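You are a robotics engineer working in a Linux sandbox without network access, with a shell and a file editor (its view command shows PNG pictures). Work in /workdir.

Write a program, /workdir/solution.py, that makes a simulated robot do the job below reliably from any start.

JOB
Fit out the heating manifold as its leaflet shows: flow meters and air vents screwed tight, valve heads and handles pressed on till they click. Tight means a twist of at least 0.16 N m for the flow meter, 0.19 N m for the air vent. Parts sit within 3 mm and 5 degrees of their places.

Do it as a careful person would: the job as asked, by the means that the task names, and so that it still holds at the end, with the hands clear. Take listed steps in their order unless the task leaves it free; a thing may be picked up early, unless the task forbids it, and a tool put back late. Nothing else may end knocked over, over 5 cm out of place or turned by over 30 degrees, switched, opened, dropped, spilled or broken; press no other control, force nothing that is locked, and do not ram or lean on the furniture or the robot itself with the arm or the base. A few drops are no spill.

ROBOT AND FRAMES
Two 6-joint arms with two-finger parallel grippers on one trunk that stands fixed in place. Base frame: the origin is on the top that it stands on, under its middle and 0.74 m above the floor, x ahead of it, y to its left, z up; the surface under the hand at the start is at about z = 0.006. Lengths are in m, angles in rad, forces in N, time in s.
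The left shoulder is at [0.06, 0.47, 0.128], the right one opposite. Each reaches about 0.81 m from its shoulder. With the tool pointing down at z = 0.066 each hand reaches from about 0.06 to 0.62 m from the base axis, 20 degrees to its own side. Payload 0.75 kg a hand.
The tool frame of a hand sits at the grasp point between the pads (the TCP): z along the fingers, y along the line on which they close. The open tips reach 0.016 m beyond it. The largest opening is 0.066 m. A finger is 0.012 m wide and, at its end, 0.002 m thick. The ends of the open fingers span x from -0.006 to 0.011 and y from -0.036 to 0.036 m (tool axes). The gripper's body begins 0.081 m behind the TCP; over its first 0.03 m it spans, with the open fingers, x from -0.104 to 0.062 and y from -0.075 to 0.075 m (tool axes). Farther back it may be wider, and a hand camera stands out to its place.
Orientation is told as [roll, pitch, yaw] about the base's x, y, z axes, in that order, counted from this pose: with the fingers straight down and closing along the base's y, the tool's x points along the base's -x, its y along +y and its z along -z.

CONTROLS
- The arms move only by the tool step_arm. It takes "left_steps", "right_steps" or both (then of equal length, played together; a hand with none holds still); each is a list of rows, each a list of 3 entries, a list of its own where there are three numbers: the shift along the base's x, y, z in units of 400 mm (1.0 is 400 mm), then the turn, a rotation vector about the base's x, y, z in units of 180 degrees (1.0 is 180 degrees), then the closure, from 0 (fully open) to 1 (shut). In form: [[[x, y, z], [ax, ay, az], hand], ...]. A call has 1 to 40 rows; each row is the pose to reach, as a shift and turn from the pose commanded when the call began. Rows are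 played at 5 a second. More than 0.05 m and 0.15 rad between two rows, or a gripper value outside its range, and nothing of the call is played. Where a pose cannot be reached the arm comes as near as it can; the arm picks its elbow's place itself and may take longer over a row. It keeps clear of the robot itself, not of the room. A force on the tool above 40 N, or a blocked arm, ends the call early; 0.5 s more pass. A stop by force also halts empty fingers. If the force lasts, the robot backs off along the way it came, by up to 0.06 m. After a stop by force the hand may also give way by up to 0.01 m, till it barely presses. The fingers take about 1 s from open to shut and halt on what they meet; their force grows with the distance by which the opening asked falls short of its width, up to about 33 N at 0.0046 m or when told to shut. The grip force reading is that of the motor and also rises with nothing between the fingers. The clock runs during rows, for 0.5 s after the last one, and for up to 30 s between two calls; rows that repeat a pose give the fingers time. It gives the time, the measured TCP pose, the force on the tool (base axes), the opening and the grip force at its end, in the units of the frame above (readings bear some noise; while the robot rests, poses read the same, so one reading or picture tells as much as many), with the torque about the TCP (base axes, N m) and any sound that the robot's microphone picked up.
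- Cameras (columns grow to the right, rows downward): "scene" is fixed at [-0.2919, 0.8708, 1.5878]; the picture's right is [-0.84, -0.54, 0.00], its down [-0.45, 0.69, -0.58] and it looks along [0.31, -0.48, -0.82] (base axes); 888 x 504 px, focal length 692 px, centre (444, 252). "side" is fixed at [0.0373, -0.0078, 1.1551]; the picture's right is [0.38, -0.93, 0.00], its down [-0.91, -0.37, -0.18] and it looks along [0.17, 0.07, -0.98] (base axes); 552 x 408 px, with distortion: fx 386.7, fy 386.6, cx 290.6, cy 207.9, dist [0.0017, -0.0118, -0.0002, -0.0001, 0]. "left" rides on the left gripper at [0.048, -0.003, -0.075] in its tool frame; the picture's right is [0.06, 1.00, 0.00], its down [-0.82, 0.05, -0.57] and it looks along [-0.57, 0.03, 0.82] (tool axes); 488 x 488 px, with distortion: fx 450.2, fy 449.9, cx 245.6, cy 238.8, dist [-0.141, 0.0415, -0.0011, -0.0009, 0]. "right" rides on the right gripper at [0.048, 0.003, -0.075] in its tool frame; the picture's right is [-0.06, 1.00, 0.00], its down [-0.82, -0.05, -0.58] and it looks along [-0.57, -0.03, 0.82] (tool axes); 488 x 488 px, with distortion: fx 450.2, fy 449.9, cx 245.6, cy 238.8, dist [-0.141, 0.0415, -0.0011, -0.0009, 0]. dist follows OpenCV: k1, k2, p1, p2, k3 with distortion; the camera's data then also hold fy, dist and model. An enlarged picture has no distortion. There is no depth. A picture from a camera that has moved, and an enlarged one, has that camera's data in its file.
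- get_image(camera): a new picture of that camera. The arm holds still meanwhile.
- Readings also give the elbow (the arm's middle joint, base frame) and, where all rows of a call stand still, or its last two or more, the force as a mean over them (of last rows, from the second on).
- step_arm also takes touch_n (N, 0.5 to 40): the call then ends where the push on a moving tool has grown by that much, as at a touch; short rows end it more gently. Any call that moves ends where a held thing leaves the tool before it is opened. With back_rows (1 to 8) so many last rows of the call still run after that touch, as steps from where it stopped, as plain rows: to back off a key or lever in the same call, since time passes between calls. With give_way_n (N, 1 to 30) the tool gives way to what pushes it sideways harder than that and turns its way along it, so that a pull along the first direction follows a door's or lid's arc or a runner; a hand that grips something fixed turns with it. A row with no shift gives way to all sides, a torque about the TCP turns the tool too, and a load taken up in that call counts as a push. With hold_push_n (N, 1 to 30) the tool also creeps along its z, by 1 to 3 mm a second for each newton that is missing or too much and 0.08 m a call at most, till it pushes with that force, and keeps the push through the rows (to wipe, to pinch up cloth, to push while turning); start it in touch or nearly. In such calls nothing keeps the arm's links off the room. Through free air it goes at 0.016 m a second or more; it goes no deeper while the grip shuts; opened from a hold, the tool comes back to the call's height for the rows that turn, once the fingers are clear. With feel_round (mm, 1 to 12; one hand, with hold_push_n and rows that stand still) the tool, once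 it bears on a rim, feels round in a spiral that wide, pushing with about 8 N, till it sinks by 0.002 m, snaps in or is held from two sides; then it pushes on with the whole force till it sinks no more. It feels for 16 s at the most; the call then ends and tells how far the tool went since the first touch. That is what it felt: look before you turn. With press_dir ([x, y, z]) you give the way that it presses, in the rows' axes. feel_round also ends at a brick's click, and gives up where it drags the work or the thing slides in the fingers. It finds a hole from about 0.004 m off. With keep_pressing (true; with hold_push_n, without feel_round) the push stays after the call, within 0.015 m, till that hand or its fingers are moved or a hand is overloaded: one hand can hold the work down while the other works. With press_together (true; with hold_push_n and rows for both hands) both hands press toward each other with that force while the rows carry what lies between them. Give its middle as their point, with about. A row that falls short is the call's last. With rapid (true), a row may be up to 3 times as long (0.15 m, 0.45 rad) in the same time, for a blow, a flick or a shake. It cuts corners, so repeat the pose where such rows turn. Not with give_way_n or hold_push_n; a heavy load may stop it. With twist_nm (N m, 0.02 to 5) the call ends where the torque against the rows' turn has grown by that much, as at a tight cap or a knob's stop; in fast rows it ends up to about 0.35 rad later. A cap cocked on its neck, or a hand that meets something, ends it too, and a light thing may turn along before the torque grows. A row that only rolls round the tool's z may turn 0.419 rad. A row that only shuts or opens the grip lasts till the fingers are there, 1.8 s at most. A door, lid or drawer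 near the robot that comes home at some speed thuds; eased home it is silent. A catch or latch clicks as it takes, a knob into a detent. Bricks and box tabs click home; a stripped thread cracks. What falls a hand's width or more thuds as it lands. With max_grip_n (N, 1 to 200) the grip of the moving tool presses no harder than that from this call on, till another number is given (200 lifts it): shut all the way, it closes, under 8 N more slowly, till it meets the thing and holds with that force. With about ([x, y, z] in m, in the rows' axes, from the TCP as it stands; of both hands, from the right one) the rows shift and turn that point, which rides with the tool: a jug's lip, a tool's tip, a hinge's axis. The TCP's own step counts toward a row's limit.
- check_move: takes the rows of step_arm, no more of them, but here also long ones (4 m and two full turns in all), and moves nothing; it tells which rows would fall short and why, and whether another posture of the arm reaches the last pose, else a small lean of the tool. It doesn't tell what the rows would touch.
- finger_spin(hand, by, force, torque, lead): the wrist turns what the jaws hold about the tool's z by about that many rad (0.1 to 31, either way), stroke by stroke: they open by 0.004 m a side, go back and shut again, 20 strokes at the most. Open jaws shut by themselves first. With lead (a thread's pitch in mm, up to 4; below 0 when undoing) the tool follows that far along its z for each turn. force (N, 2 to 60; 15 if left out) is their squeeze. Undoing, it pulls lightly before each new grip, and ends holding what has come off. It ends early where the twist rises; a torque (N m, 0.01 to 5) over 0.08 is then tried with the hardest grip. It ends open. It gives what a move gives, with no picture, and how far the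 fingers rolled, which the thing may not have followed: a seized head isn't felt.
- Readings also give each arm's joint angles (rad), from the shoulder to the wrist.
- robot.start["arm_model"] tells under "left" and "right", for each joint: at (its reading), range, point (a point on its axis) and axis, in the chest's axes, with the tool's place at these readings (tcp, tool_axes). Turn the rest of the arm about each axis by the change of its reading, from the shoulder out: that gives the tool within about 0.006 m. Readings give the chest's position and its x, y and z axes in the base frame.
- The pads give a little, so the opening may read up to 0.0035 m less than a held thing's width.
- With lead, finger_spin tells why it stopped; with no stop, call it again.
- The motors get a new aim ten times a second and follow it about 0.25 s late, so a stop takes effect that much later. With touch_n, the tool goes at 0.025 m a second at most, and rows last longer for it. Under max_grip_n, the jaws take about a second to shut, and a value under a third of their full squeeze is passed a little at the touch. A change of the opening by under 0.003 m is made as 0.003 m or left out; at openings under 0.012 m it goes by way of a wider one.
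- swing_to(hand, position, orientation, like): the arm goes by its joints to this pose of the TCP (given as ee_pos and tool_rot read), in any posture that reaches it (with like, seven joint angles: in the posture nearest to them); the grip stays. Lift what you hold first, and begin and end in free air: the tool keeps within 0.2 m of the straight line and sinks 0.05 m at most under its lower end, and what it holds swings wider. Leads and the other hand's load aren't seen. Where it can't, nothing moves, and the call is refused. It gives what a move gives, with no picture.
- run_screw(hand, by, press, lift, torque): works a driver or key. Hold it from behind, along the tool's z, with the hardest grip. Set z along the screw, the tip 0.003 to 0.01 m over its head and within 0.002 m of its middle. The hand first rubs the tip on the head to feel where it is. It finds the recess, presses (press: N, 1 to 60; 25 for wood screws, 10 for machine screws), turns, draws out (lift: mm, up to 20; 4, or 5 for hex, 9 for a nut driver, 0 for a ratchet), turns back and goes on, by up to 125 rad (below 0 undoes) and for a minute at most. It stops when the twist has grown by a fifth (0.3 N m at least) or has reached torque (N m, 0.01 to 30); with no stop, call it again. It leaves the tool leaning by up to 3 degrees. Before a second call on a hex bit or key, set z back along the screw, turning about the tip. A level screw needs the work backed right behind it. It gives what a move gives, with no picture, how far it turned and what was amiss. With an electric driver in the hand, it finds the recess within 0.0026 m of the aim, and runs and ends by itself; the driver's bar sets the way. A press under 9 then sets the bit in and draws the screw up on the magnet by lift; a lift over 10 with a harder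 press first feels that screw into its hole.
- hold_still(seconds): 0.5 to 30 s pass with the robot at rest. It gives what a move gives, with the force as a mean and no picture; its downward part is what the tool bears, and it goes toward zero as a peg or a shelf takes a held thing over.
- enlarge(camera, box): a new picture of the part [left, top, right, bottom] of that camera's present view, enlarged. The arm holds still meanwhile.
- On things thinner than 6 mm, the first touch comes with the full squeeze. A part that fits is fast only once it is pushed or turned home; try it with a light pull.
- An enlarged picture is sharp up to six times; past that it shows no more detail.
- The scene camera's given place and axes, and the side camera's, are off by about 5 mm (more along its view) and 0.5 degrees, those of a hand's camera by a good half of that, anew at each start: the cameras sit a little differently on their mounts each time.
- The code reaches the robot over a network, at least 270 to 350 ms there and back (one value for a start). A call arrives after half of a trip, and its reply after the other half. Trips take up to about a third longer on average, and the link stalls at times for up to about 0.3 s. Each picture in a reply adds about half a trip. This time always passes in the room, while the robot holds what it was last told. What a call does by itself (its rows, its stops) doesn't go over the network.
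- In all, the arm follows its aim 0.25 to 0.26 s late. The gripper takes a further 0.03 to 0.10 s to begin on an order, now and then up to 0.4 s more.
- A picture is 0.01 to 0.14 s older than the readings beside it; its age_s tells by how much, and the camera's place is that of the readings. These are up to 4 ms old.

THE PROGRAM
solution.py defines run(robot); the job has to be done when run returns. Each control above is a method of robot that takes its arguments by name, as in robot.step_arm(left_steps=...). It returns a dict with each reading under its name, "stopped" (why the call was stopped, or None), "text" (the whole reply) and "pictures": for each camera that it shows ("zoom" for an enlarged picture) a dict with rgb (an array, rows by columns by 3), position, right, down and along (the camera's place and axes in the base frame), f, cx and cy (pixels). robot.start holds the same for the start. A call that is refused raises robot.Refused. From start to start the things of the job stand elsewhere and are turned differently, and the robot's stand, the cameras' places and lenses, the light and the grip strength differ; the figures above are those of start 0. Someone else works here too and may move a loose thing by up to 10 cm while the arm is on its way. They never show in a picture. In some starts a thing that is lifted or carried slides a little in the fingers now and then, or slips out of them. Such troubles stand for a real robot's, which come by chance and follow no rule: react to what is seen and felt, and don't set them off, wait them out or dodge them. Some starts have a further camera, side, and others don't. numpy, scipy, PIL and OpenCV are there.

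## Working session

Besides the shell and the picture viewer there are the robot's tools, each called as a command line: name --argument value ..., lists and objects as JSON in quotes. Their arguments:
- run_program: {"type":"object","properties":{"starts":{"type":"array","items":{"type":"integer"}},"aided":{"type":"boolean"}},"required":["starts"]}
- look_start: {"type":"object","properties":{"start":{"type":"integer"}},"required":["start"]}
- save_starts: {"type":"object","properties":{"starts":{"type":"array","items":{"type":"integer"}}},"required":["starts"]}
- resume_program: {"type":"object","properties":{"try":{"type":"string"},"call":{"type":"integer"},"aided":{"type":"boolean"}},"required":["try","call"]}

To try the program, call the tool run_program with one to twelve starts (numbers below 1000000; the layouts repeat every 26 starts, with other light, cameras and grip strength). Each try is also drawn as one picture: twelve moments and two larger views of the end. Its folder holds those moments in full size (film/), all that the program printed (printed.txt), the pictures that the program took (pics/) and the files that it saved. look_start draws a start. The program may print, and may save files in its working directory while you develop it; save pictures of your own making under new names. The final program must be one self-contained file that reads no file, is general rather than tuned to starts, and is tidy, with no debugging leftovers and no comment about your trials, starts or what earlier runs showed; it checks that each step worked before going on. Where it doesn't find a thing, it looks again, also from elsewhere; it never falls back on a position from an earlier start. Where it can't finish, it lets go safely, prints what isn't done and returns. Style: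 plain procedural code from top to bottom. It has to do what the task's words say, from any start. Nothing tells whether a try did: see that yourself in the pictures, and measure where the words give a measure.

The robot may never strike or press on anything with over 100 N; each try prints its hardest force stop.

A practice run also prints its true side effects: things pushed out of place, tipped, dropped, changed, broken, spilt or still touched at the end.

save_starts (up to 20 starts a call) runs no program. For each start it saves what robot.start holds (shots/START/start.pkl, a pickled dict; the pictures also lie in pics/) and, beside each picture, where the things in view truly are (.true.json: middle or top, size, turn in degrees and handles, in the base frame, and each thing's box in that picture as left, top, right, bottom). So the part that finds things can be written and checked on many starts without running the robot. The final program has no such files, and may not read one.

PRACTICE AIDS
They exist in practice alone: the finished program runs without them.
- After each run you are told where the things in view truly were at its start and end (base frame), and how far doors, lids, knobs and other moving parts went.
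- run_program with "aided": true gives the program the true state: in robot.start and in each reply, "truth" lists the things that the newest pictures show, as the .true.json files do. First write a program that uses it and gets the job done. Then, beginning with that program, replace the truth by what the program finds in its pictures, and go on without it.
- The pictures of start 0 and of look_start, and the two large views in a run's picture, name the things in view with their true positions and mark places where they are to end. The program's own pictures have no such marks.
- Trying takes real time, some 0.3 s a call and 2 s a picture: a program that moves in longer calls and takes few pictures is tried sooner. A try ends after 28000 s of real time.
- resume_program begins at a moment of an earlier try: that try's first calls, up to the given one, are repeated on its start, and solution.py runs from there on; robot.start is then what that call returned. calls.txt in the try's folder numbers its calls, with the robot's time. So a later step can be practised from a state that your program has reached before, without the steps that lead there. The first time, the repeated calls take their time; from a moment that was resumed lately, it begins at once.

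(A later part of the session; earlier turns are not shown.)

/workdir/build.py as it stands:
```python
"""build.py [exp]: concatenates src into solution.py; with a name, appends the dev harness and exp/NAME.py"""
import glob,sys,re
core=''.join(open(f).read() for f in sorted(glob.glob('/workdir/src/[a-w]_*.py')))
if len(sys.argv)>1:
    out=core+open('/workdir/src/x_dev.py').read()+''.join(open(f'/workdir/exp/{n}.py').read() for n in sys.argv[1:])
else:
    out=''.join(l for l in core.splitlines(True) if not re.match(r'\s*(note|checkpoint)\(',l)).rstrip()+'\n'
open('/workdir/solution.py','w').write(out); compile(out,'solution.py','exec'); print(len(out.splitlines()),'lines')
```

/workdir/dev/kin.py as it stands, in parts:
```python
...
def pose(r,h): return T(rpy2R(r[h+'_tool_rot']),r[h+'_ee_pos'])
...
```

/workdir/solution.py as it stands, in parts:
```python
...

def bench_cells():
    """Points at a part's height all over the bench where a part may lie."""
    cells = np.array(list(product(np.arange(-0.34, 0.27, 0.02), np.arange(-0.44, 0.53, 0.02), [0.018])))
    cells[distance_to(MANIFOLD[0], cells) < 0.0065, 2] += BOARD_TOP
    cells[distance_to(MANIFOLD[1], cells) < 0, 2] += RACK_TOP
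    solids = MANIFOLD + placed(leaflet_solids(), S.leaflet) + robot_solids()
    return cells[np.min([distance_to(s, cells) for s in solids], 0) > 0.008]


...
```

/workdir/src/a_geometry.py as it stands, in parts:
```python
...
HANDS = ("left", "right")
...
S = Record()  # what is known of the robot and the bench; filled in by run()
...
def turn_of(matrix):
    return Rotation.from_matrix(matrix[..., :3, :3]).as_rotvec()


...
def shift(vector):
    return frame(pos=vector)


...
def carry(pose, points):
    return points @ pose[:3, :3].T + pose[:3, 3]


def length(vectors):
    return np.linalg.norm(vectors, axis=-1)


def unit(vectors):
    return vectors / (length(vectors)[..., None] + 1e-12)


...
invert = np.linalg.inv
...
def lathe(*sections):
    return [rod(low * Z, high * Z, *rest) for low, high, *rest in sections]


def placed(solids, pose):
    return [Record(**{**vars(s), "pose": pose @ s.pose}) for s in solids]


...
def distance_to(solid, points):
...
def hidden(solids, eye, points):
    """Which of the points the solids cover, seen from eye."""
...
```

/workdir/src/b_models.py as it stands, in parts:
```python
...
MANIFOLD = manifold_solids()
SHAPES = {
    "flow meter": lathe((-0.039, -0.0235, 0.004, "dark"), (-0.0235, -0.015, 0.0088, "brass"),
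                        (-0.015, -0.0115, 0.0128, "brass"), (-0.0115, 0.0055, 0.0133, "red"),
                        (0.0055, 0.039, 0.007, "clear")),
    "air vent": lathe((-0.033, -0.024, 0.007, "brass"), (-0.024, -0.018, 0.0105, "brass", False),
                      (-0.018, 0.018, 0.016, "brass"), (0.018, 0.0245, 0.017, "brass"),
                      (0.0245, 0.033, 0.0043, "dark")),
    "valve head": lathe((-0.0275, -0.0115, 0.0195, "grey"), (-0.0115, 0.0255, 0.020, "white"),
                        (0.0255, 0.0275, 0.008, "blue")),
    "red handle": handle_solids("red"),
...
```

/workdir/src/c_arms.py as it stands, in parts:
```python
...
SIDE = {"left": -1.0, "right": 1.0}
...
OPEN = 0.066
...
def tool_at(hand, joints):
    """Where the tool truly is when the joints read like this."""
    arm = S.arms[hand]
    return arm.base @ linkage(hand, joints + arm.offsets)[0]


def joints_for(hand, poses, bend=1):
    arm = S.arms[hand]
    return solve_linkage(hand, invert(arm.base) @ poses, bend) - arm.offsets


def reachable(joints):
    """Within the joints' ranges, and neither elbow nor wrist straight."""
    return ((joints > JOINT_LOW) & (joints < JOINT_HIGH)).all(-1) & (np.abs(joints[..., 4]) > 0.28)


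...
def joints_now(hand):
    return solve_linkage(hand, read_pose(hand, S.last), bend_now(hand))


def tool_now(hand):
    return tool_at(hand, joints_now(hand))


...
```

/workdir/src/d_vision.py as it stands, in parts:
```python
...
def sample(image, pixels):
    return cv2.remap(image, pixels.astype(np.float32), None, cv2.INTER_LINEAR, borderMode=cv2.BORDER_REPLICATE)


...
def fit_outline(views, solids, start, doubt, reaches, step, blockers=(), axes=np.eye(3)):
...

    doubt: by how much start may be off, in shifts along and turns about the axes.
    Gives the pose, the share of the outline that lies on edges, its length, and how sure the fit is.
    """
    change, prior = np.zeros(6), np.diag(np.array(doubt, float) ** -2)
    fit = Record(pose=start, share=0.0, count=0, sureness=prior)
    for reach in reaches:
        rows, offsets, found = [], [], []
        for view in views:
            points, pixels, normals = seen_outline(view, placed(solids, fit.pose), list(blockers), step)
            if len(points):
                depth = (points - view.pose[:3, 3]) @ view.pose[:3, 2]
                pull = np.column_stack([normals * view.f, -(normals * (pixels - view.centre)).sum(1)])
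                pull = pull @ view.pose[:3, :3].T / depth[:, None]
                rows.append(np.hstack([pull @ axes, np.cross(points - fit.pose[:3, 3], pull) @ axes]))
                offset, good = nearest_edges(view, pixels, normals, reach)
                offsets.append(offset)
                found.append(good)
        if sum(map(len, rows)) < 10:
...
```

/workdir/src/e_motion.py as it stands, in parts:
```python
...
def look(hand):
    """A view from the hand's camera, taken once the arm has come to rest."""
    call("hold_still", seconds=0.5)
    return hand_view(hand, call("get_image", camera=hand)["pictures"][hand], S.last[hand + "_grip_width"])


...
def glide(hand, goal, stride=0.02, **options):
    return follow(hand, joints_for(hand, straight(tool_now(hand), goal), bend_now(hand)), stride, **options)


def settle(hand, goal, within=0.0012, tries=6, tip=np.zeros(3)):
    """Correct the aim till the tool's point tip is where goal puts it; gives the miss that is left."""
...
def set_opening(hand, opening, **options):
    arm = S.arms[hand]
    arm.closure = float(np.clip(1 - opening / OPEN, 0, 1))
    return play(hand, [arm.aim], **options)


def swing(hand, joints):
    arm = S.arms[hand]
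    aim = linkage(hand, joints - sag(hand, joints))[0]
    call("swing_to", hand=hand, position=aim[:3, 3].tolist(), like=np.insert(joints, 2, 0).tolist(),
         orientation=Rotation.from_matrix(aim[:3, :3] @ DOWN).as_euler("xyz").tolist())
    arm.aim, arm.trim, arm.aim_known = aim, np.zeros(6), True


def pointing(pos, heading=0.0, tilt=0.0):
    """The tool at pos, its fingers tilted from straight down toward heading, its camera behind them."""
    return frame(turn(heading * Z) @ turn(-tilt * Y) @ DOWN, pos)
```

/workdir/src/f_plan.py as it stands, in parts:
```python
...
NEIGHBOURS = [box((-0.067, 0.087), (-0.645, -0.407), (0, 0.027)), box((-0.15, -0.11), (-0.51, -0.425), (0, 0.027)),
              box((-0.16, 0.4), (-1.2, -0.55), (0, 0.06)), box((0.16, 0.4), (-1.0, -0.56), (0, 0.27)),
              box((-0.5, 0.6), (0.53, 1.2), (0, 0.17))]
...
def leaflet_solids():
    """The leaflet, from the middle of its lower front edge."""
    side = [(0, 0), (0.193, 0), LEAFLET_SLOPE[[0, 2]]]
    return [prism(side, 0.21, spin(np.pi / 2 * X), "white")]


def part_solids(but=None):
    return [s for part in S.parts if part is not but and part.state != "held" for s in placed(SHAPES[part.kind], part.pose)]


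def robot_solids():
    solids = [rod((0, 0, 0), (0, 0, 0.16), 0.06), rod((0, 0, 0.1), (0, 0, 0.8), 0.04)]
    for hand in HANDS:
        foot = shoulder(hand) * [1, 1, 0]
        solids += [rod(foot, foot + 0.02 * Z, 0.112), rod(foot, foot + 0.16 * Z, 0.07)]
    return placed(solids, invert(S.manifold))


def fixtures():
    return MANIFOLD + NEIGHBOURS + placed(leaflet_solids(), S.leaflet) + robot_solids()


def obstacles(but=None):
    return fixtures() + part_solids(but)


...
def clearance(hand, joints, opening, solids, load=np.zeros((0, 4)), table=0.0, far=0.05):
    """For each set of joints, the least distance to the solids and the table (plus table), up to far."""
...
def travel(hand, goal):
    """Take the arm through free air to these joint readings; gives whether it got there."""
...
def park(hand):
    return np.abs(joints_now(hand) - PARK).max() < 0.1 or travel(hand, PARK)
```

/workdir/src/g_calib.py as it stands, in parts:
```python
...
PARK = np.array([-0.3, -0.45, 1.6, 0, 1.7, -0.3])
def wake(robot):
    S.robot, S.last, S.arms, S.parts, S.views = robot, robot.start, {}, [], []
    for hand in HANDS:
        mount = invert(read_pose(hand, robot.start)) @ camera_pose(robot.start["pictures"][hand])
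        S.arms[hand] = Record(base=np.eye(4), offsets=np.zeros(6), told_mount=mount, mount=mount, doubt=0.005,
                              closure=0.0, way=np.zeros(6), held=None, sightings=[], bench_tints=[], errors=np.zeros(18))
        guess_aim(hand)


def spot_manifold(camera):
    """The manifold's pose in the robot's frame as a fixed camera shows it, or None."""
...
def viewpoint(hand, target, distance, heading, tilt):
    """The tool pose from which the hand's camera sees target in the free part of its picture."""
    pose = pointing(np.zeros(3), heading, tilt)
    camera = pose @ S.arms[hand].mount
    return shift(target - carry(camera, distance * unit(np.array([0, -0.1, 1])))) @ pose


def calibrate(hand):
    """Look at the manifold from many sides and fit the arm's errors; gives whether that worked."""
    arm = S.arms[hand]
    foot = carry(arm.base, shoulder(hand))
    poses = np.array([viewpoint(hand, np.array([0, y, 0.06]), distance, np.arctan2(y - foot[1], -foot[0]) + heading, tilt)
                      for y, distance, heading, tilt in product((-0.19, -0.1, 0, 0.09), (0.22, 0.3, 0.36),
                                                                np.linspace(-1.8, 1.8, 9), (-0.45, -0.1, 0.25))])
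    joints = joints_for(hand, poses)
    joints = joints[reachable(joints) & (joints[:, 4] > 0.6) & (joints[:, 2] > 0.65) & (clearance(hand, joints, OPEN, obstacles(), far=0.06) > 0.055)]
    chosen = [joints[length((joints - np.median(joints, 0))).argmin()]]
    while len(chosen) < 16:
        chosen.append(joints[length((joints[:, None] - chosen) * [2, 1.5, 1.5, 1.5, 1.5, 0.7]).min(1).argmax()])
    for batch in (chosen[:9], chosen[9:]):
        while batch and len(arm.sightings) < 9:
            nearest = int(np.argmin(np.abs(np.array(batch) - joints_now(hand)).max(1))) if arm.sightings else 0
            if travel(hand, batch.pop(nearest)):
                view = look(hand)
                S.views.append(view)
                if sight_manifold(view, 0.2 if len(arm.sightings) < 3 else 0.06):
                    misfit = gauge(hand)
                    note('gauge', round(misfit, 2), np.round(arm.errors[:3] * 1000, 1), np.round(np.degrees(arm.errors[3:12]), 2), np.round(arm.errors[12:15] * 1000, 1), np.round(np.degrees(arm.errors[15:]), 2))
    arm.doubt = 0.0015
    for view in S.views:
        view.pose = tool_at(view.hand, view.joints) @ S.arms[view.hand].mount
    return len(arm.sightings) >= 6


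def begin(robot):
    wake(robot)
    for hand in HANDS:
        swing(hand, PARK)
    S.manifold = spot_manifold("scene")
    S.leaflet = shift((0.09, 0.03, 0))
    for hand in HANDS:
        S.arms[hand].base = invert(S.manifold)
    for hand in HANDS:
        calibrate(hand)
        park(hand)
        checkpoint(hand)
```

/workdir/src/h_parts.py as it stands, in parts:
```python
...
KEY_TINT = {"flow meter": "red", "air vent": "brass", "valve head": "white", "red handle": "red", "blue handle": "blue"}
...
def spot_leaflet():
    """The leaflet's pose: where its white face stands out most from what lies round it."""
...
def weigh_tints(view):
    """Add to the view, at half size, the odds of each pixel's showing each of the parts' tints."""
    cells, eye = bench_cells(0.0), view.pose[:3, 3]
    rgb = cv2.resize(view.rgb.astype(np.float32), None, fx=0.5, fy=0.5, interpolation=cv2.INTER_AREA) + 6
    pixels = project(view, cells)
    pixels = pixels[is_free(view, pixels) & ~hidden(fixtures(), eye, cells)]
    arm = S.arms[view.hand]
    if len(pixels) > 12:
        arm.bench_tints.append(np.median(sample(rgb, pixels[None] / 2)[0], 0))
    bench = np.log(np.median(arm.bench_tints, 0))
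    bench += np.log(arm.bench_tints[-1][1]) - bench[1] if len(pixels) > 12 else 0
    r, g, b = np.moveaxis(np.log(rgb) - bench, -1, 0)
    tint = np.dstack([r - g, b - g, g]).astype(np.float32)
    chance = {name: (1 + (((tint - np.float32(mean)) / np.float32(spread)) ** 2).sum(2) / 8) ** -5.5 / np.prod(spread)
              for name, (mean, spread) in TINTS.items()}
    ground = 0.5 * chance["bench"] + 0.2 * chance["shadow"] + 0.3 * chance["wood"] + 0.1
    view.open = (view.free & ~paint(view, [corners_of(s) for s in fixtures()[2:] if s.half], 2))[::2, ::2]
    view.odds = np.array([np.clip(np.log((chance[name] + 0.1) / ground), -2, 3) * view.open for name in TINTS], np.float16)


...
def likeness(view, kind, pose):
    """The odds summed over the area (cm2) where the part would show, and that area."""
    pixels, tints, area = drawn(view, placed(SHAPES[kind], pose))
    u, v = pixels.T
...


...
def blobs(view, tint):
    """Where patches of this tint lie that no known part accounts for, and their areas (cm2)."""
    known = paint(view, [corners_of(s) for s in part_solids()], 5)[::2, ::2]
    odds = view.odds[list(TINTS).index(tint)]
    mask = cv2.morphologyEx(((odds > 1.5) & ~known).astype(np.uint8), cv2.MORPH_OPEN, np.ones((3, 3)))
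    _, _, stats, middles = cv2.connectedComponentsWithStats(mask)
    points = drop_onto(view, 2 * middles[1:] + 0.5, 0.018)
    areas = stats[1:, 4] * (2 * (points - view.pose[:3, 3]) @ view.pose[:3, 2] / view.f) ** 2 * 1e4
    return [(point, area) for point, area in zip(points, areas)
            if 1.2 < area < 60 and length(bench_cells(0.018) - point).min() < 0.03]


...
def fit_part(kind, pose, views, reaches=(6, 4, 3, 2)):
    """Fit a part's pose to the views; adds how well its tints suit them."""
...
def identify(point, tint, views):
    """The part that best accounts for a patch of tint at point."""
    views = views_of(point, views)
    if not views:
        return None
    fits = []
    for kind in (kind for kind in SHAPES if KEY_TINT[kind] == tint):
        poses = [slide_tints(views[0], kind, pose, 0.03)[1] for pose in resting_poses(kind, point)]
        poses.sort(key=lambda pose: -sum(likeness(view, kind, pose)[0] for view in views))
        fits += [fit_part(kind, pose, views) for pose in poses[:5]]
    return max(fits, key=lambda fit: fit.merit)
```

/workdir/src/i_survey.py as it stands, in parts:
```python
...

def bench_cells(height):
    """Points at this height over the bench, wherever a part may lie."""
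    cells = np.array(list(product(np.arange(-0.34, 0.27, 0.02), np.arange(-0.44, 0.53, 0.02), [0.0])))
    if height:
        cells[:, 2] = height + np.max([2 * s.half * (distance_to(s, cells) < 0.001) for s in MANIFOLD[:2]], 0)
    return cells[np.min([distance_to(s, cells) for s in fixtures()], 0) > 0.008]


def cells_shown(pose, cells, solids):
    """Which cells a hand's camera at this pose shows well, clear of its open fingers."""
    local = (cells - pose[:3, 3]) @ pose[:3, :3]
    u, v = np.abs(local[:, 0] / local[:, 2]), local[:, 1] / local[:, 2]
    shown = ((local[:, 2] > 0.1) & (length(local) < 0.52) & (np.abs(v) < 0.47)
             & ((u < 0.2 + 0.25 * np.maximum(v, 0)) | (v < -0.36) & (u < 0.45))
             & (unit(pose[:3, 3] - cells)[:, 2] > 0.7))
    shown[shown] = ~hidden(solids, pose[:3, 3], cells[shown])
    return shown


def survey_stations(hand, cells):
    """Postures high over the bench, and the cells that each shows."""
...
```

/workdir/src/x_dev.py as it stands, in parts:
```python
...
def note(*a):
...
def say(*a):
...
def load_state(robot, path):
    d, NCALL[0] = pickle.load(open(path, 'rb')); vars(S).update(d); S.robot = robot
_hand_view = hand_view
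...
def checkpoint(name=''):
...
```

View /workdir/tmp/a.png

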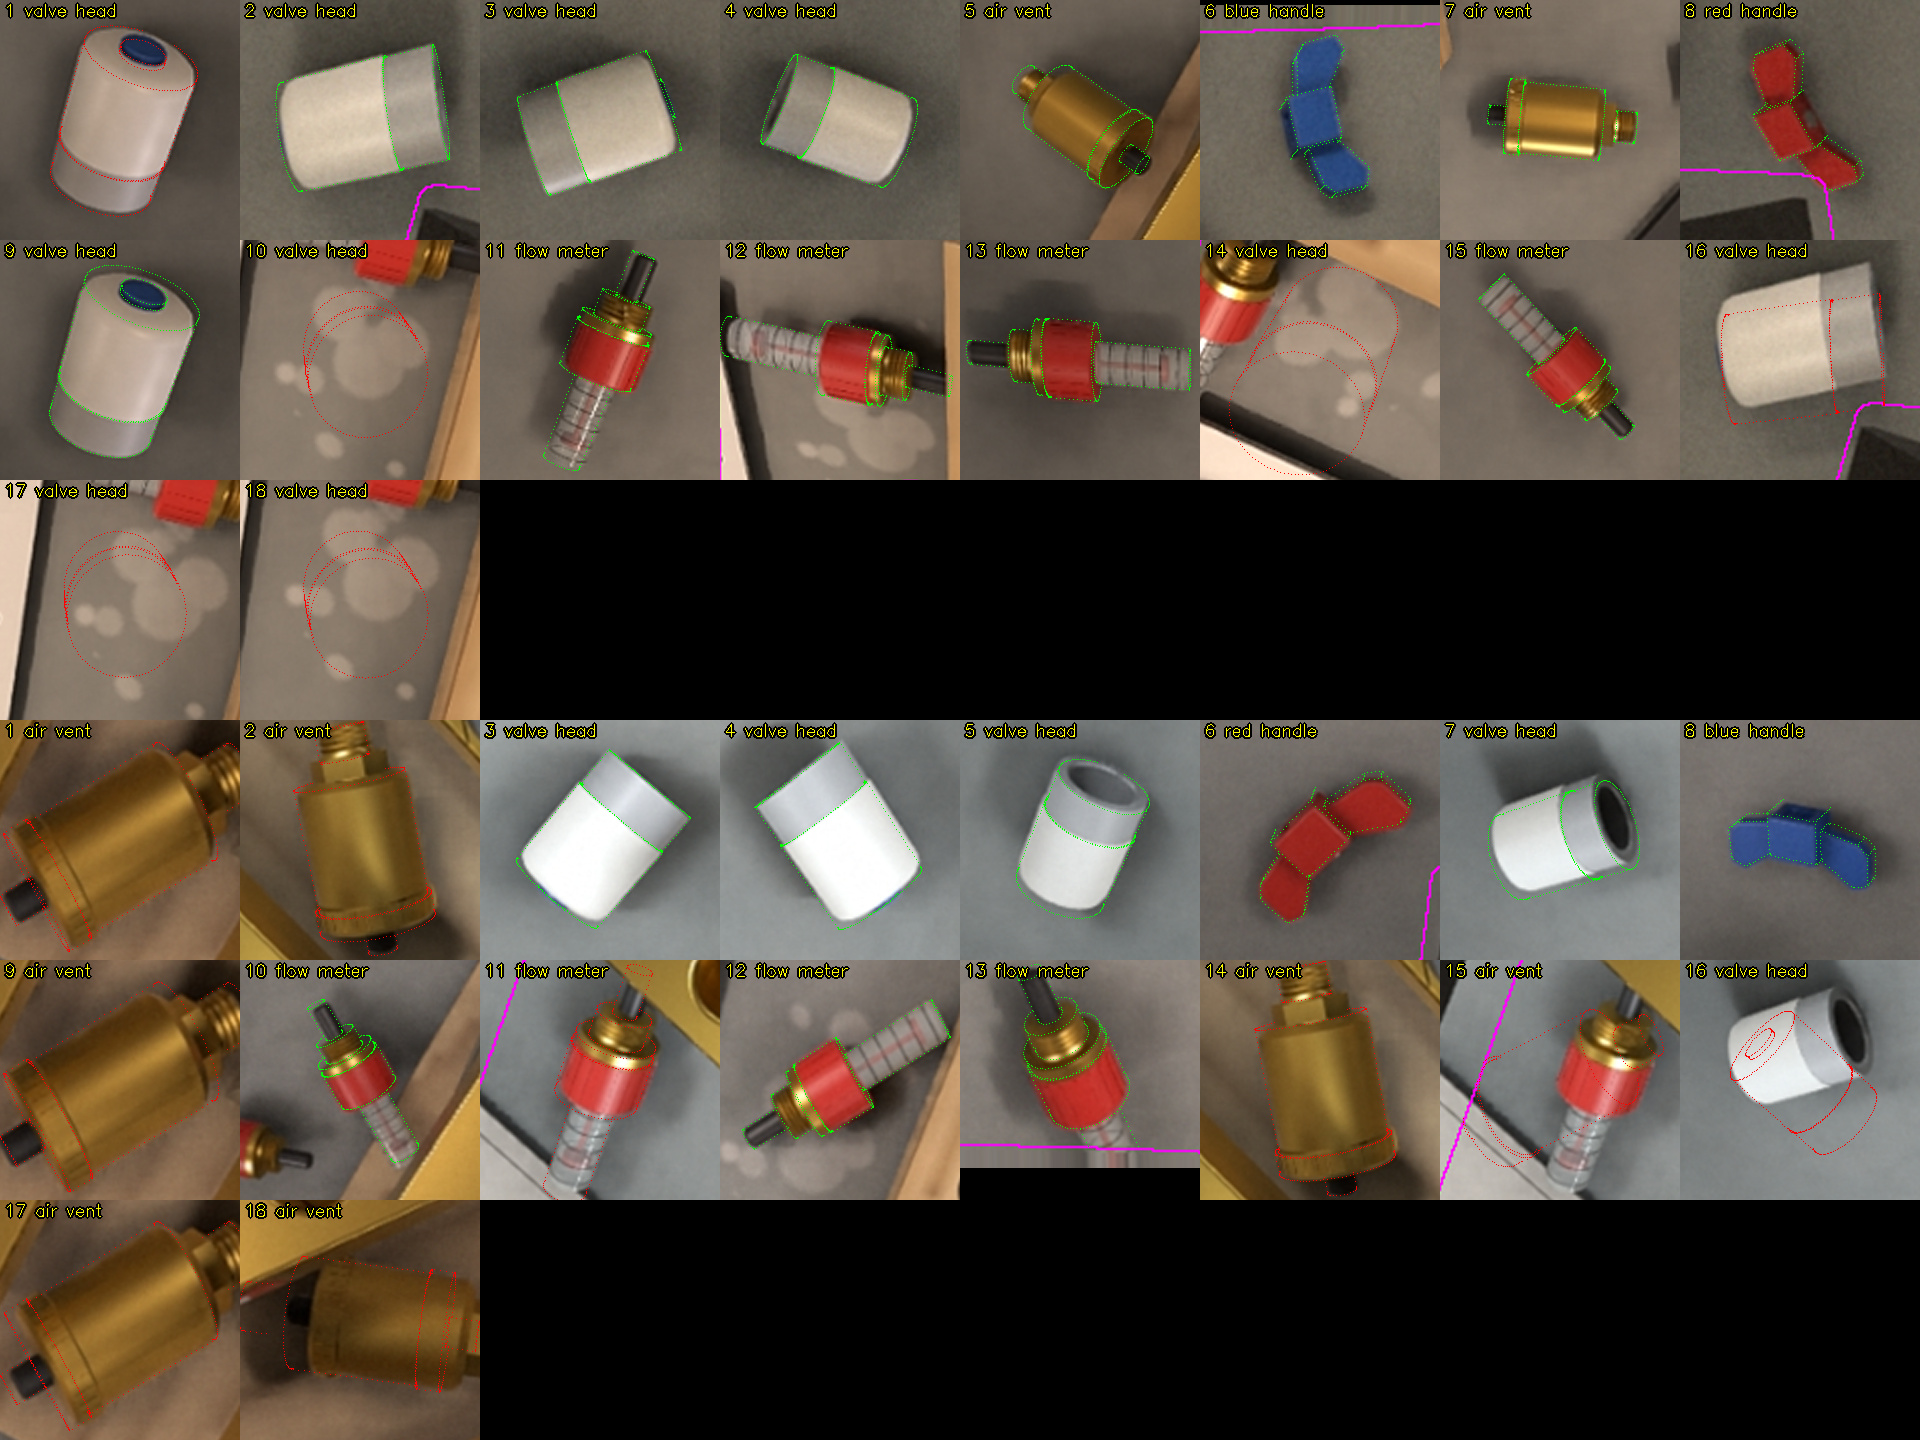

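```bash
cd /workdir; python3 - <<'E'
s=open('src/b_models.py').read()
s=s.replace('''"air vent": lathe((-0.033, -0.024, 0.007, "brass"), (-0.024, -0.018, 0.0105, "brass", False),
                      (-0.018, 0.018, 0.016, "brass"), (0.018, 0.0245, 0.017, "brass"),
                      (0.0245, 0.033, 0.0043, "dark")),
    "valve head": lathe((-0.0275, -0.0115, 0.0195, "grey"), (-0.0115, 0.0255, 0.020, "white"),
                        (0.0255, 0.0275, 0.008, "blue")),''','''"air vent": lathe((-0.033, -0.024, 0.007, "brass"), (-0.024, -0.018, 0.0095, "brass", False),
                      (-0.018, -0.016, 0.0145, "brass", False), (-0.016, 0.018, 0.016, "brass"),
                      (0.018, 0.0245, 0.017, "brass"), (0.0245, 0.033, 0.0043, "dark")),
    "valve head": lathe((-0.0275, -0.0115, 0.0195, "grey"), (-0.0115, 0.0225, 0.020, "white"),
                        (0.0225, 0.0258, 0.0175, "white", False), (0.0258, 0.0275, 0.008, "blue")),''')
s=s.rstrip()+'''
COUNTS = {"flow meter": 4, "air vent": 2, "valve head": 4, "red handle": 1, "blue handle": 1}


'''
open('src/b_models.py','w').write(s)

s=open('src/f_plan.py').read()
s=s.replace('''    return MANIFOLD + NEIGHBOURS + placed(leaflet_solids(), S.leaflet) + robot_solids()
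''','''    return MANIFOLD + S.fitted + NEIGHBOURS + placed(leaflet_solids(), S.leaflet) + robot_solids()
''')
s=s.replace('''    return [s for part in S.parts if part is not but and part.state != "held" for s in placed(SHAPES[part.kind], part.pose)]''','''    return [s for part in S.parts if part is not but for s in placed(SHAPES[part.kind], part.pose)]''')
open('src/f_plan.py','w').write(s)

s=open('src/g_calib.py').read()
s=s.replace("S.robot, S.last, S.arms, S.parts, S.views = robot, robot.start, {}, [], []","S.robot, S.last, S.arms, S.views = robot, robot.start, {}, []\n    S.parts, S.fitted, S.left = [], [], dict(COUNTS)  # loose parts, solids of fitted ones, how many are still loose")
a=s.index('def begin(robot)')
s=s[:a]
s=s.replace('''    arm.doubt = 0.0015
    for view in S.views:
        view.pose = tool_at(view.hand, view.joints) @ S.arms[view.hand].mount
    return''','''    arm.doubt = 0.0015
    for view in S.views:
        view.pose = tool_at(view.hand, view.joints) @ S.arms[view.hand].mount
    return''')
open('src/g_calib.py','w').write(s)

s=open('src/h_parts.py').read()
s=s.replace("cells, eye = bench_cells(0.0), view.pose[:3, 3]","cells, eye = S.cells[S.cells[:, 2] < 0.02] * [1, 1, 0], view.pose[:3, 3]")
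s=s.replace("length(bench_cells(0.018) - point).min()","length(S.cells - point).min()")
s=s.replace('''    return max(fits, key=lambda fit: fit.merit)

''','''    best = max(fits, key=lambda fit: fit.merit)
    return fit_part(best.kind, best.pose, views)


def convincing(fit):
    return fit.odds > 0.8 and fit.share > 0.3 and fit.area > 5


def notice(views):
    """Strike off the loose parts that these new views show to be gone, and add those that they show anew."""
    for view in views:
        weigh_tints(view)
        for part in list(S.parts):
            odds, area = likeness(view, part.kind, part.pose)
            clear = not hidden(part_solids(part), view.pose[:3, 3], part.pose[None, :3, 3]).any()
            if clear and area > 6 and odds < -0.3 * area:
                note('gone', part.kind, np.round(part.pose[:3, 3] * 1000), round(odds / area, 2), round(area))
                S.parts.remove(part)
                S.views = [view]
    seeds = [(area / length(point - view.pose[:3, 3]), tint, point)
             for view in views for tint in set(KEY_TINT.values()) for point, area in blobs(view, tint)]
    tried = []
    for _, tint, point in sorted(seeds, key=lambda seed: -seed[0]):
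        if all(distance_to(s, point) > 0.012 for s in part_solids()) and all(t != tint or length(p - point) > 0.015 for t, p in tried):
            tried.append((tint, point))
            fit = identify(point, tint, S.views)
            if fit and convincing(fit) and all(length(p.pose[:3, 3] - fit.pose[:3, 3]) > 0.018 for p in S.parts):
                note('found', fit.kind, np.round(fit.pose[:3, 3] * 1000), np.round(fit.pose[:3, 2], 2), round(fit.odds, 2), round(fit.share, 2), round(fit.area))
                S.parts.append(Record(kind=fit.kind, pose=fit.pose))

''')
open('src/h_parts.py','w').write(s)

s=open('src/i_survey.py').read()
a=s.index('def bench_cells'); b=s.index('def cells_shown')
s=s[:a]+'''def bench_cells():
    """Points at a part's height all over the bench where a part may lie."""
    cells = np.array(list(product(np.arange(-0.34, 0.27, 0.02), np.arange(-0.44, 0.53, 0.02), [0.0])))
    cells[:, 2] = 0.018 + np.max([2 * s.half * (distance_to(s, cells) < 0.001) for s in MANIFOLD[:2]], 0)
    return cells[np.min([distance_to(s, cells) for s in fixtures()], 0) > 0.008]


'''+s[b:].rstrip()+'''


def take_over(hand):
    """Only one arm works at a time: park the other."""
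    return park(HANDS[hand == "left"])


def look_from(hand, joints):
    """Go there and look; gives the view, or None."""
    if not (take_over(hand) and travel(hand, joints)):
        return None
    S.views.append(look(hand))
    return S.views[-1]


def all_found():
    return all(sum(part.kind == kind for part in S.parts) >= count for kind, count in S.left.items())


def survey():
    """Look over the bench, first where it has been seen least, till all loose parts are accounted for."""
    solids = obstacles()
    seen = sum((cells_shown(view.pose, S.cells, solids) for view in S.views), np.zeros(len(S.cells)))
    for hand, least in zip(HANDS[::-1] * 3, (25, 25, 4, 4, 1, 1)):
        if all_found():
            break
        joints, shown = survey_stations(hand, S.cells)
        own = np.where(carry(S.manifold, S.cells)[:, 1] * SIDE[hand] < 0.03, 1, 0.3)
        for _ in range(10):
            gain = shown @ (0.25 ** seen * own) / (1 + 0.1 * np.abs(joints - joints_now(hand)).max(1))
            best = gain.argmax()
            if gain[best] < least or all_found():
                break
            view = look_from(hand, joints[best])
            if view:
                notice([view])
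                seen += shown[best]
            shown[best] = False


def stations_for(hand, target, distances=(0.19, 0.24), margin=0.025):
    """Postures from which the hand's camera has a clear sight of target, and its directions from there."""
    poses = np.array([viewpoint(hand, target, distance, heading, tilt)
                      for distance, heading, tilt in product(distances, np.arange(-np.pi, np.pi, np.pi / 12), (-0.6, -0.3, 0, 0.3))])
    joints = joints_for(hand, poses)
    joints = joints[reachable(joints) & (joints[:, 2] > 0.55) & (joints[:, 4] > 0.5)]
    joints = joints[clearance(hand, joints, OPEN, obstacles()) > margin]
    eyes, solids = (tool_at(hand, joints) @ S.arms[hand].mount)[:, :3, 3], fixtures()
    round_about = target + 0.018 * np.array([X, -X, Y, -Y, Z])
    sight = np.array([1 - hidden(solids, eye, round_about).mean() for eye in eyes])
    return joints, unit(eyes - target), sight


def begin(robot):
    """Find the manifold, gauge both arms on it, and find the leaflet and the parts."""
    wake(robot)
    for hand in HANDS:
        swing(hand, PARK)
    S.manifold = spot_manifold("scene")
    S.leaflet = shift((0.09, 0.03, 0))
    for hand in HANDS:
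        S.arms[hand].base = invert(S.manifold)
    for hand in HANDS:
        take_over(hand)
        calibrate(hand)
        joints, directions, sight = stations_for(hand, np.array([0.07, 0.03 - 0.2 * SIDE[hand], 0.09]), (0.25, 0.3), 0.04)
        if len(joints):
            look_from(hand, joints[(directions @ unit(np.array([-0.6, 0, 0.8]))).argmax()])
    S.leaflet = spot_leaflet()
    note('leaflet', S.leaflet[:2, 3], turn_of(S.leaflet)[2])
    S.cells = bench_cells()
    for view in S.views:
        weigh_tints(view)
    notice(S.views)
    survey()
    checkpoint('surveyed')


'''
open('src/i_survey.py','w').write(s)
s=open('src/h_parts.py').read()
s=s.replace('''    for view in views:
        weigh_tints(view)
        for part in list(S.parts):''','''    for view in views:
        weigh_tints(view)
        for part in list(S.parts):''')
s=s.replace('''    arm = S.arms[view.hand]
    if len(pixels) > 12:
        arm.bench_tints.append(np.median(sample(rgb, pixels[None] / 2)[0], 0))
    bench = np.log(np.median(arm.bench_tints, 0))
    bench += np.log(arm.bench_tints[-1][1]) - bench[1] if len(pixels) > 12 else 0
''','''    samples = S.arms[view.hand].bench_tints
    if len(pixels) > 12:
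        samples.append(np.log(np.median(sample(rgb, pixels[None] / 2)[0], 0)))
    bench = np.median(samples, 0) if samples else np.log([125, 123, 115])
    bench += samples[-1][1] - bench[1] if len(pixels) > 12 else 0
''')
open('src/h_parts.py','w').write(s)
E
cat > exp/survey.py <<'E'
def run(robot):
    begin(robot); say(len(S.parts), all_found(), S.leaflet[:2,3], len(S.views))
E
python3 build.py survey
```

```text
1120 lines
```

run_program --starts '[26,31,33,36,37,38]'

```text
start 26: the program ran to its end; ended at 225 s after 104 calls; force stops 0; side effects: none; picture: runs/020_start26/film.png
truly, at the start (base frame, m): flow meter middle [0.469, -0.252, 0.013], turned 133.0 degrees; flow meter middle [0.395, -0.192, 0.013], turned -109.0 degrees; flow meter middle [0.238, -0.144, 0.013], turned -133.0 degrees; flow meter middle [0.108, -0.102, 0.013], turned 80.0 degrees; air vent middle [0.285, -0.368, 0.017], turned -30.0 degrees; air vent middle [0.435, -0.311, 0.016], turned -176.0 degrees; valve head middle [0.471, 0.096, 0.02], turned -96.0 degrees; valve head middle [0.342, 0.226, 0.02], turned 71.0 degrees; valve head middle [0.219, 0.135, 0.02], turned 137.0 degrees; valve head middle [0.51, 0.347, 0.02], turned -115.0 degrees; valve handle middle [0.129, 0.156, 0.008], turned 93.0 degrees; valve handle middle [0.248, 0.021, 0.008], turned 103.0 degrees; manifold leaflet middle [0.614, 0.005, 0.133], turned -90.0 degrees
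truly, at the end (base frame, m): flow meter middle [0.469, -0.252, 0.013], turned 133.0 degrees; flow meter middle [0.395, -0.192, 0.013], turned -109.0 degrees; flow meter middle [0.238, -0.144, 0.013], turned -133.0 degrees; flow meter middle [0.108, -0.102, 0.013], turned 80.0 degrees; air vent middle [0.285, -0.368, 0.017], turned -30.0 degrees; air vent middle [0.435, -0.311, 0.016], turned -176.0 degrees; valve head middle [0.471, 0.096, 0.02], turned -96.0 degrees; valve head middle [0.342, 0.226, 0.02], turned 71.0 degrees; valve head middle [0.219, 0.135, 0.02], turned 137.0 degrees; valve head middle [0.51, 0.347, 0.02], turned -115.0 degrees; valve handle middle [0.129, 0.156, 0.008], turned 93.0 degrees; valve handle middle [0.248, 0.021, 0.008], turned 103.0 degrees; cable grommet middle [0.21, -0.58, 0.023], turned -90.0 degrees; consumer unit cover middle [0.355, -0.53, 0.013], turned -90.0 degrees; cable grommet middle [0.21, -0.64, 0.023], turned -90.0 degrees; cable grommet middle [0.21, -0.7, 0.023], turned -90.0 degrees
[104] 12 True [0.176 0.008] 33

start 31: the program ran to its end; ended at 150 s after 67 calls; force stops 0; side effects: none; picture: runs/020_start31/film.png
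truly, at the start (base frame, m): flow meter middle [0.252, -0.163, 0.013], turned -167.0 degrees; flow meter middle [0.246, -0.05, 0.015], turned 157.0 degrees; flow meter middle [0.463, -0.019, 0.013], turned -106.0 degrees; flow meter middle [0.164, -0.203, 0.013], turned -58.0 degrees; air vent middle [0.342, -0.073, 0.029], turned -104.0 degrees; air vent middle [0.175, -0.043, 0.016], turned 68.0 degrees; valve head middle [0.381, 0.39, 0.02], turned -22.0 degrees; valve head middle [0.409, 0.258, 0.02], turned -89.0 degrees; valve head middle [0.344, 0.3, 0.02], turned -5.0 degrees; valve head middle [0.16, 0.095, 0.02], turned 1.0 degrees; valve handle middle [0.085, 0.258, 0.008], turned 17.0 degrees; valve handle middle [0.259, 0.273, 0.008], turned -162.0 degrees; manifold leaflet middle [0.607, -0.009, 0.133], turned -87.0 degrees
truly, at the end (base frame, m): flow meter middle [0.252, -0.163, 0.013], turned -167.0 degrees; flow meter middle [0.246, -0.05, 0.015], turned 157.0 degrees; flow meter middle [0.463, -0.019, 0.013], turned -106.0 degrees; flow meter middle [0.164, -0.203, 0.013], turned -58.0 degrees; air vent middle [0.342, -0.073, 0.029], turned -104.0 degrees; air vent middle [0.175, -0.043, 0.016], turned 68.0 degrees; valve head middle [0.381, 0.39, 0.02], turned -22.0 degrees; valve head middle [0.409, 0.258, 0.02], turned -89.0 degrees; valve head middle [0.344, 0.3, 0.02], turned -5.0 degrees; valve head middle [0.16, 0.095, 0.02], turned 1.0 degrees; valve handle middle [0.085, 0.258, 0.008], turned 17.0 degrees; valve handle middle [0.259, 0.273, 0.008], turned -162.0 degrees; cover screw middle [0.215, -0.495, 0.016], turned -90.0 degrees; consumer unit cover middle [0.355, -0.53, 0.013], turned -90.0 degrees
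[67] 12 True [ 0.168 -0.008] 21

start 33: the program ran to its end; ended at 266 s after 120 calls; force stops 0; side effects: none; picture: runs/020_start33/film.png
truly, at the start (base frame, m): flow meter middle [0.482, -0.279, 0.013], turned -100.0 degrees; flow meter middle [0.172, -0.257, 0.013], turned -3.0 degrees; flow meter middle [0.181, -0.161, 0.013], turned -171.0 degrees; flow meter middle [0.271, -0.344, 0.013], turned -177.0 degrees; air vent middle [0.448, -0.355, 0.017], turned 84.0 degrees; air vent middle [0.352, -0.062, 0.029], turned -3.0 degrees; valve head middle [0.243, 0.241, 0.02], turned -42.0 degrees; valve head middle [0.136, 0.33, 0.02], turned 20.0 degrees; valve head middle [0.491, 0.274, 0.02], turned 127.0 degrees; valve head middle [0.185, 0.124, 0.02], turned 99.0 degrees; valve handle middle [0.289, 0.376, 0.008], turned 17.0 degrees; valve handle middle [0.358, 0.231, 0.008], turned -98.0 degrees; consumer unit cover middle [0.355, -0.53, 0.013], turned -90.0 degrees; manifold leaflet middle [0.616, 0.014, 0.133], turned -89.0 degrees; cable grommet middle [0.21, -0.58, 0.023], turned -90.0 degrees
truly, at the end (base frame, m): flow meter middle [0.482, -0.279, 0.013], turned -100.0 degrees; flow meter middle [0.172, -0.257, 0.013], turned -3.0 degrees; flow meter middle [0.181, -0.161, 0.013], turned -171.0 degrees; flow meter middle [0.271, -0.344, 0.013], turned -177.0 degrees; air vent middle [0.448, -0.355, 0.017], turned 84.0 degrees; air vent middle [0.352, -0.062, 0.029], turned -3.0 degrees; valve head middle [0.243, 0.241, 0.02], turned -42.0 degrees; valve head middle [0.136, 0.33, 0.02], turned 20.0 degrees; valve head middle [0.491, 0.274, 0.02], turned 127.0 degrees; valve head middle [0.185, 0.124,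 0.02], turned 99.0 degrees; valve handle middle [0.289, 0.376, 0.008], turned 17.0 degrees; valve handle middle [0.358, 0.231, 0.008], turned -98.0 degrees; cover screw middle [0.215, -0.455, 0.016], turned -90.0 degrees; cable grommet middle [0.21, -0.58, 0.023], turned -90.0 degrees; consumer unit cover middle [0.355, -0.53, 0.013], turned -90.0 degrees; cable grommet middle [0.21, -0.64, 0.023], turned -90.0 degrees
[120] 12 True [0.178 0.018] 38

start 36: the program ran to its end; ended at 175 s after 83 calls; force stops 0; side effects: none; picture: runs/020_start36/film.png
truly, at the start (base frame, m): flow meter middle [0.134, -0.083, 0.013], turned -102.0 degrees; flow meter middle [0.256, 0.079, 0.016], turned -148.0 degrees; flow meter middle [0.513, -0.174, 0.013], turned 171.0 degrees; flow meter middle [0.216, -0.073, 0.013], turned 68.0 degrees; air vent middle [0.47, 0.115, 0.016], turned 18.0 degrees; air vent middle [0.338, 0.078, 0.028], turned 165.0 degrees; valve head middle [0.255, 0.411, 0.02], turned 42.0 degrees; valve head middle [0.181, 0.212, 0.02], turned -7.0 degrees; valve head middle [0.155, 0.332, 0.02], turned -62.0 degrees; valve head middle [0.454, 0.248, 0.02], turned 136.0 degrees; valve handle middle [0.531, 0.608, 0.008], turned 64.0 degrees; valve handle middle [0.395, 0.433, 0.008], turned -79.0 degrees; cable grommet middle [0.21, -0.44, 0.023], turned -90.0 degrees; cable grommet middle [0.21, -0.5, 0.023], turned -90.0 degrees; cable grommet middle [0.21, -0.38, 0.023], turned -90.0 degrees; consumer unit cover middle [0.355, -0.33, 0.013], turned -90.0 degrees
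truly, at the end (base frame, m): flow meter middle [0.134, -0.083, 0.013], turned -102.0 degrees; flow meter middle [0.256, 0.079, 0.016], turned -148.0 degrees; flow meter middle [0.513, -0.174, 0.013], turned 171.0 degrees; flow meter middle [0.216, -0.073, 0.013], turned 68.0 degrees; air vent middle [0.47, 0.115, 0.016], turned 18.0 degrees; air vent middle [0.338, 0.078, 0.028], turned 165.0 degrees; valve head middle [0.255, 0.411, 0.02], turned 42.0 degrees; valve head middle [0.181, 0.212, 0.02], turned -7.0 degrees; valve head middle [0.155, 0.332, 0.02], turned -62.0 degrees; valve head middle [0.454, 0.248, 0.02], turned 136.0 degrees; valve handle middle [0.531, 0.608, 0.008], turned 64.0 degrees; valve handle middle [0.395, 0.433, 0.008], turned -79.0 degrees; cable grommet middle [0.21, -0.5, 0.023], turned -90.0 degrees; comb busbar middle [0.21, -0.621, 0.021], turned -90.0 degrees; cable grommet middle [0.21, -0.44, 0.023], turned -90.0 degrees; cable grommet middle [0.21, -0.38, 0.023], turned -90.0 degrees
[83] 12 True [0.182 0.004] 26

start 37: the program ran to its end; ended at 120 s after 64 calls; force stops 0; side effects: none; picture: runs/020_start37/film.png
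truly, at the start (base frame, m): flow meter middle [0.237, -0.032, 0.013], turned 164.0 degrees; flow meter middle [0.433, -0.17, 0.015], turned -6.0 degrees; flow meter middle [0.477, -0.085, 0.013], turned -56.0 degrees; flow meter middle [0.335, -0.369, 0.013], turned -168.0 degrees; air vent middle [0.338, -0.024, 0.029], turned -105.0 degrees; air vent middle [0.452, -0.304, 0.017], turned 127.0 degrees; valve head middle [0.333, 0.289, 0.02], turned -62.0 degrees; valve head middle [0.442, 0.077, 0.02], turned 85.0 degrees; valve head middle [0.392, 0.401, 0.02], turned 159.0 degrees; valve head middle [0.43, 0.212, 0.02], turned -27.0 degrees; valve handle middle [0.137, 0.252, 0.008], turned 36.0 degrees; valve handle middle [0.204, 0.123, 0.008], turned 141.0 degrees; manifold leaflet middle [0.621, 0.019, 0.133], turned -90.0 degrees
truly, at the end (base frame, m): flow meter middle [0.237, -0.032, 0.013], turned 164.0 degrees; flow meter middle [0.433, -0.17, 0.015], turned -6.0 degrees; flow meter middle [0.477, -0.085, 0.013], turned -56.0 degrees; flow meter middle [0.335, -0.369, 0.013], turned -168.0 degrees; air vent middle [0.338, -0.024, 0.029], turned -105.0 degrees; air vent middle [0.452, -0.304, 0.017], turned 127.0 degrees; valve head middle [0.333, 0.289, 0.02], turned -62.0 degrees; valve head middle [0.442, 0.077, 0.02], turned 85.0 degrees; valve head middle [0.392, 0.401, 0.02], turned 159.0 degrees; valve head middle [0.43, 0.212, 0.02], turned -27.0 degrees; valve handle middle [0.137, 0.252, 0.008], turned 36.0 degrees; valve handle middle [0.204, 0.123, 0.008], turned 141.0 degrees; manifold leaflet middle [0.621, 0.019, 0.133], turned -90.0 degrees; corner glue block middle [0.44, 0.885, 0.153], turned -81.0 degrees
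[64] 12 True [0.182 0.024] 20

start 38: the program ran to its end; ended at 157 s after 79 calls; force stops 0; side effects: none; picture: runs/020_start38/film.png
truly, at the start (base frame, m): flow meter middle [0.477, -0.058, 0.013], turned -75.0 degrees; flow meter middle [0.122, -0.104, 0.013], turned -129.0 degrees; flow meter middle [0.525, -0.322, 0.013], turned -110.0 degrees; flow meter middle [0.269, -0.367, 0.013], turned -44.0 degrees; air vent middle [0.138, -0.164, 0.016], turned 171.0 degrees; air vent middle [0.347, -0.073, 0.028], turned -143.0 degrees; valve head middle [0.12, 0.209, 0.02], turned 109.0 degrees; valve head middle [0.229, 0.141, 0.02], turned 143.0 degrees; valve head middle [0.221, 0.328, 0.02], turned 84.0 degrees; valve head middle [0.418, 0.251, 0.02], turned -158.0 degrees; valve handle middle [0.539, 0.31, 0.008], turned -119.0 degrees; valve handle middle [0.259, 0.22, 0.008], turned -156.0 degrees; manifold leaflet middle [0.622, 0.027, 0.133], turned -91.0 degrees
truly, at the end (base frame, m): flow meter middle [0.477, -0.058, 0.013], turned -75.0 degrees; flow meter middle [0.122, -0.104, 0.013], turned -129.0 degrees; flow meter middle [0.525, -0.322, 0.013], turned -110.0 degrees; flow meter middle [0.269, -0.367, 0.013], turned -44.0 degrees; air vent middle [0.138, -0.164, 0.016], turned 171.0 degrees; air vent middle [0.347, -0.073, 0.028], turned -143.0 degrees; valve head middle [0.12, 0.209, 0.02], turned 109.0 degrees; valve head middle [0.229, 0.141, 0.02], turned 143.0 degrees; valve head middle [0.221, 0.328, 0.02], turned 84.0 degrees; valve head middle [0.418, 0.251, 0.02], turned -158.0 degrees; valve handle middle [0.539, 0.31, 0.008], turned -119.0 degrees; valve handle middle [0.259, 0.22, 0.008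], turned -156.0 degrees; cable grommet middle [0.21, -0.58, 0.023], turned -90.0 degrees; consumer unit cover middle [0.355, -0.53, 0.013], turned -90.0 degrees; cable grommet middle [0.21, -0.64, 0.023], turned -90.0 degrees; cable grommet middle [0.21, -0.7, 0.023], turned -90.0 degrees
[79] 12 True [0.184 0.032] 25
```

```bash
cd /workdir; for s in 26 31 33 36 37 38; do echo == $s; grep -E 'found|gone|no route' runs/020_start$s/log.txt | cut -c1-110 | grep -E 'vent|gone|route'; grep gauge runs/020_start$s/log.txt | sed -n '9p;18p' | cut -c1-24; grep found runs/020_start$s/log.txt | awk '{printf "%s/%s ", $(NF-2), $(NF-1)}'; echo; done; ls runs/020_start31/states
```

```text
== 26
[73] found air vent [  89. -307.   15.] [ 0.25 -0.97  0.02] 1.02 0.56 66
[73] found air vent [ -60. -359.   17.] [-0.54 -0.84  0.02] 0.87 0.58 57
[33] gauge 0.36 [-6.1 26
[70] gauge 0.54 [ 6.6 25
1.62/0.72 2.18/0.76 1.71/0.58 1.02/0.56 2.63/0.67 2.5/0.71 0.87/0.58 1.29/0.66 1.35/0.67 1.37/0.68 1.44/0.73 0.95/0.67 
== 31
[64] found air vent [ -3. -69.  28.] [ 0.25  0.97 -0.02] 2.63 0.49 71
[64] found air vent [-171.  -38.   17.] [-0.97  0.22  0.03] 2.34 0.52 61
[30] gauge 0.36 [11.5  5
[61] gauge 0.5 [ 9.1  5.
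2.63/0.49 2.45/0.75 2.1/0.77 2.34/0.52 2.37/0.69 1.82/0.44 1.83/0.6 1.73/0.67 1.54/0.75 1.2/0.65 2.32/0.59 2.22/0.45 
== 33
[70] found air vent [  9. -57.  29.] [-1.    0.06  0.01] 1.99 0.64 69
[70] found air vent [ 103. -349.   17.] [-1.    0.06  0.01] 1.42 0.63 74
[33] gauge 0.42 [-13.2 -
[67] gauge 0.68 [ -4.3 -
2.15/0.69 1.99/0.64 1.53/0.67 1.42/0.63 2.51/0.7 1.7/0.81 1.66/0.73 1.64/0.67 1.18/0.7 2.08/0.58 1.57/0.83 1.55/0.71 
== 36
[64] found air vent [  -8. -119.   28.] [0.43 0.9  0.05] 2.6 0.56 59
[64] found air vent [125. -81.  14.] [-0.45  0.89  0.02] 2.14 0.54 51
[30] gauge 0.47 [-18.5  
[61] gauge 0.5 [-3.9 -2.
1.76/0.82 1.34/0.82 1.96/0.75 2.6/0.56 2.14/0.54 2.26/0.67 1.74/0.78 1.42/0.77 1.36/0.68 1.6/0.8 2.17/0.66 0.94/0.67 
== 37
[64] found air vent [ -8. -20.  28.] [0.24 0.97 0.05] 2.46 0.52 67
[64] found air vent [ 108. -299.   16.] [-0.77 -0.64  0.03] 1.8 0.57 73
[30] gauge 0.49 [-13.   
[61] gauge 0.4 [ 4.8 -3.
2.46/0.52 1.7/0.75 1.8/0.57 2.12/0.75 0.96/0.76 2.7/0.62 1.69/0.8 1.59/0.72 1.68/0.69 1.82/0.79 1.07/0.74 2.35/0.75 
== 38
[76] found air vent [  3. -69.  29.] [-0.47  0.88  0.04] 2.45 0.55 66
[76] found air vent [-207. -160.   15.] [0.3  0.95 0.03] 1.67 0.67 34
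[36] gauge 0.83 [ 20.8 -
[73] gauge 0.31 [ 26.9 -
2.45/0.55 1.58/0.63 1.28/0.46 2.66/0.66 1.67/0.67 2.54/0.71 1.98/0.86 1.44/0.69 1.96/0.88 1.53/0.7 1.49/0.74 1.01/0.78 
0067.pkl
```

```bash
cd /workdir; python3 - <<'E'
s=open('src/x_dev.py').read()
s=s.replace("vars(S).update(d); S.robot = robot","vars(S).update(d); S.robot = robot; S.views = []")
open('src/x_dev.py','w').write(s)
E
cat > exp/probe.py <<'E'
def run(robot):
    load_state(robot,'/workdir/runs/020_start26/states/0104.pkl'); h='right'; take_over(h); set_opening(h,0.0)
    edge=np.array([0.045,-0.155,0.108])
    for name,heading in (('-x',np.pi/2),('y',0),('+x',-np.pi/2)):
        out=[]
        P=pointing(edge+[0,-0.05,0.03],heading); assert travel(h,joints_for(h,P))
        for d in (0,0.01,0.02,0.03,0.04,0.05,0.06):
            glide(h,pointing(edge+[0,-0.045,-d],heading)); settle(h,pointing(edge+[0,-0.045,-d],heading),0.002,2)
            glide(h,pointing(edge+[0,0.012-0.3*d,-d],heading),0.008)
            e=carry(invert(tool_now(h)),edge)*1000; say(name,np.round(e,1),np.round(np.degrees(tool_now(h)[:2,2]),1),S.last['right_wrist_force'],S.last['stopped'])
            glide(h,pointing(edge+[0,-0.045,-d],heading))
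        glide(h,P)
E
python3 build.py probe
```

```text
1130 lines
```

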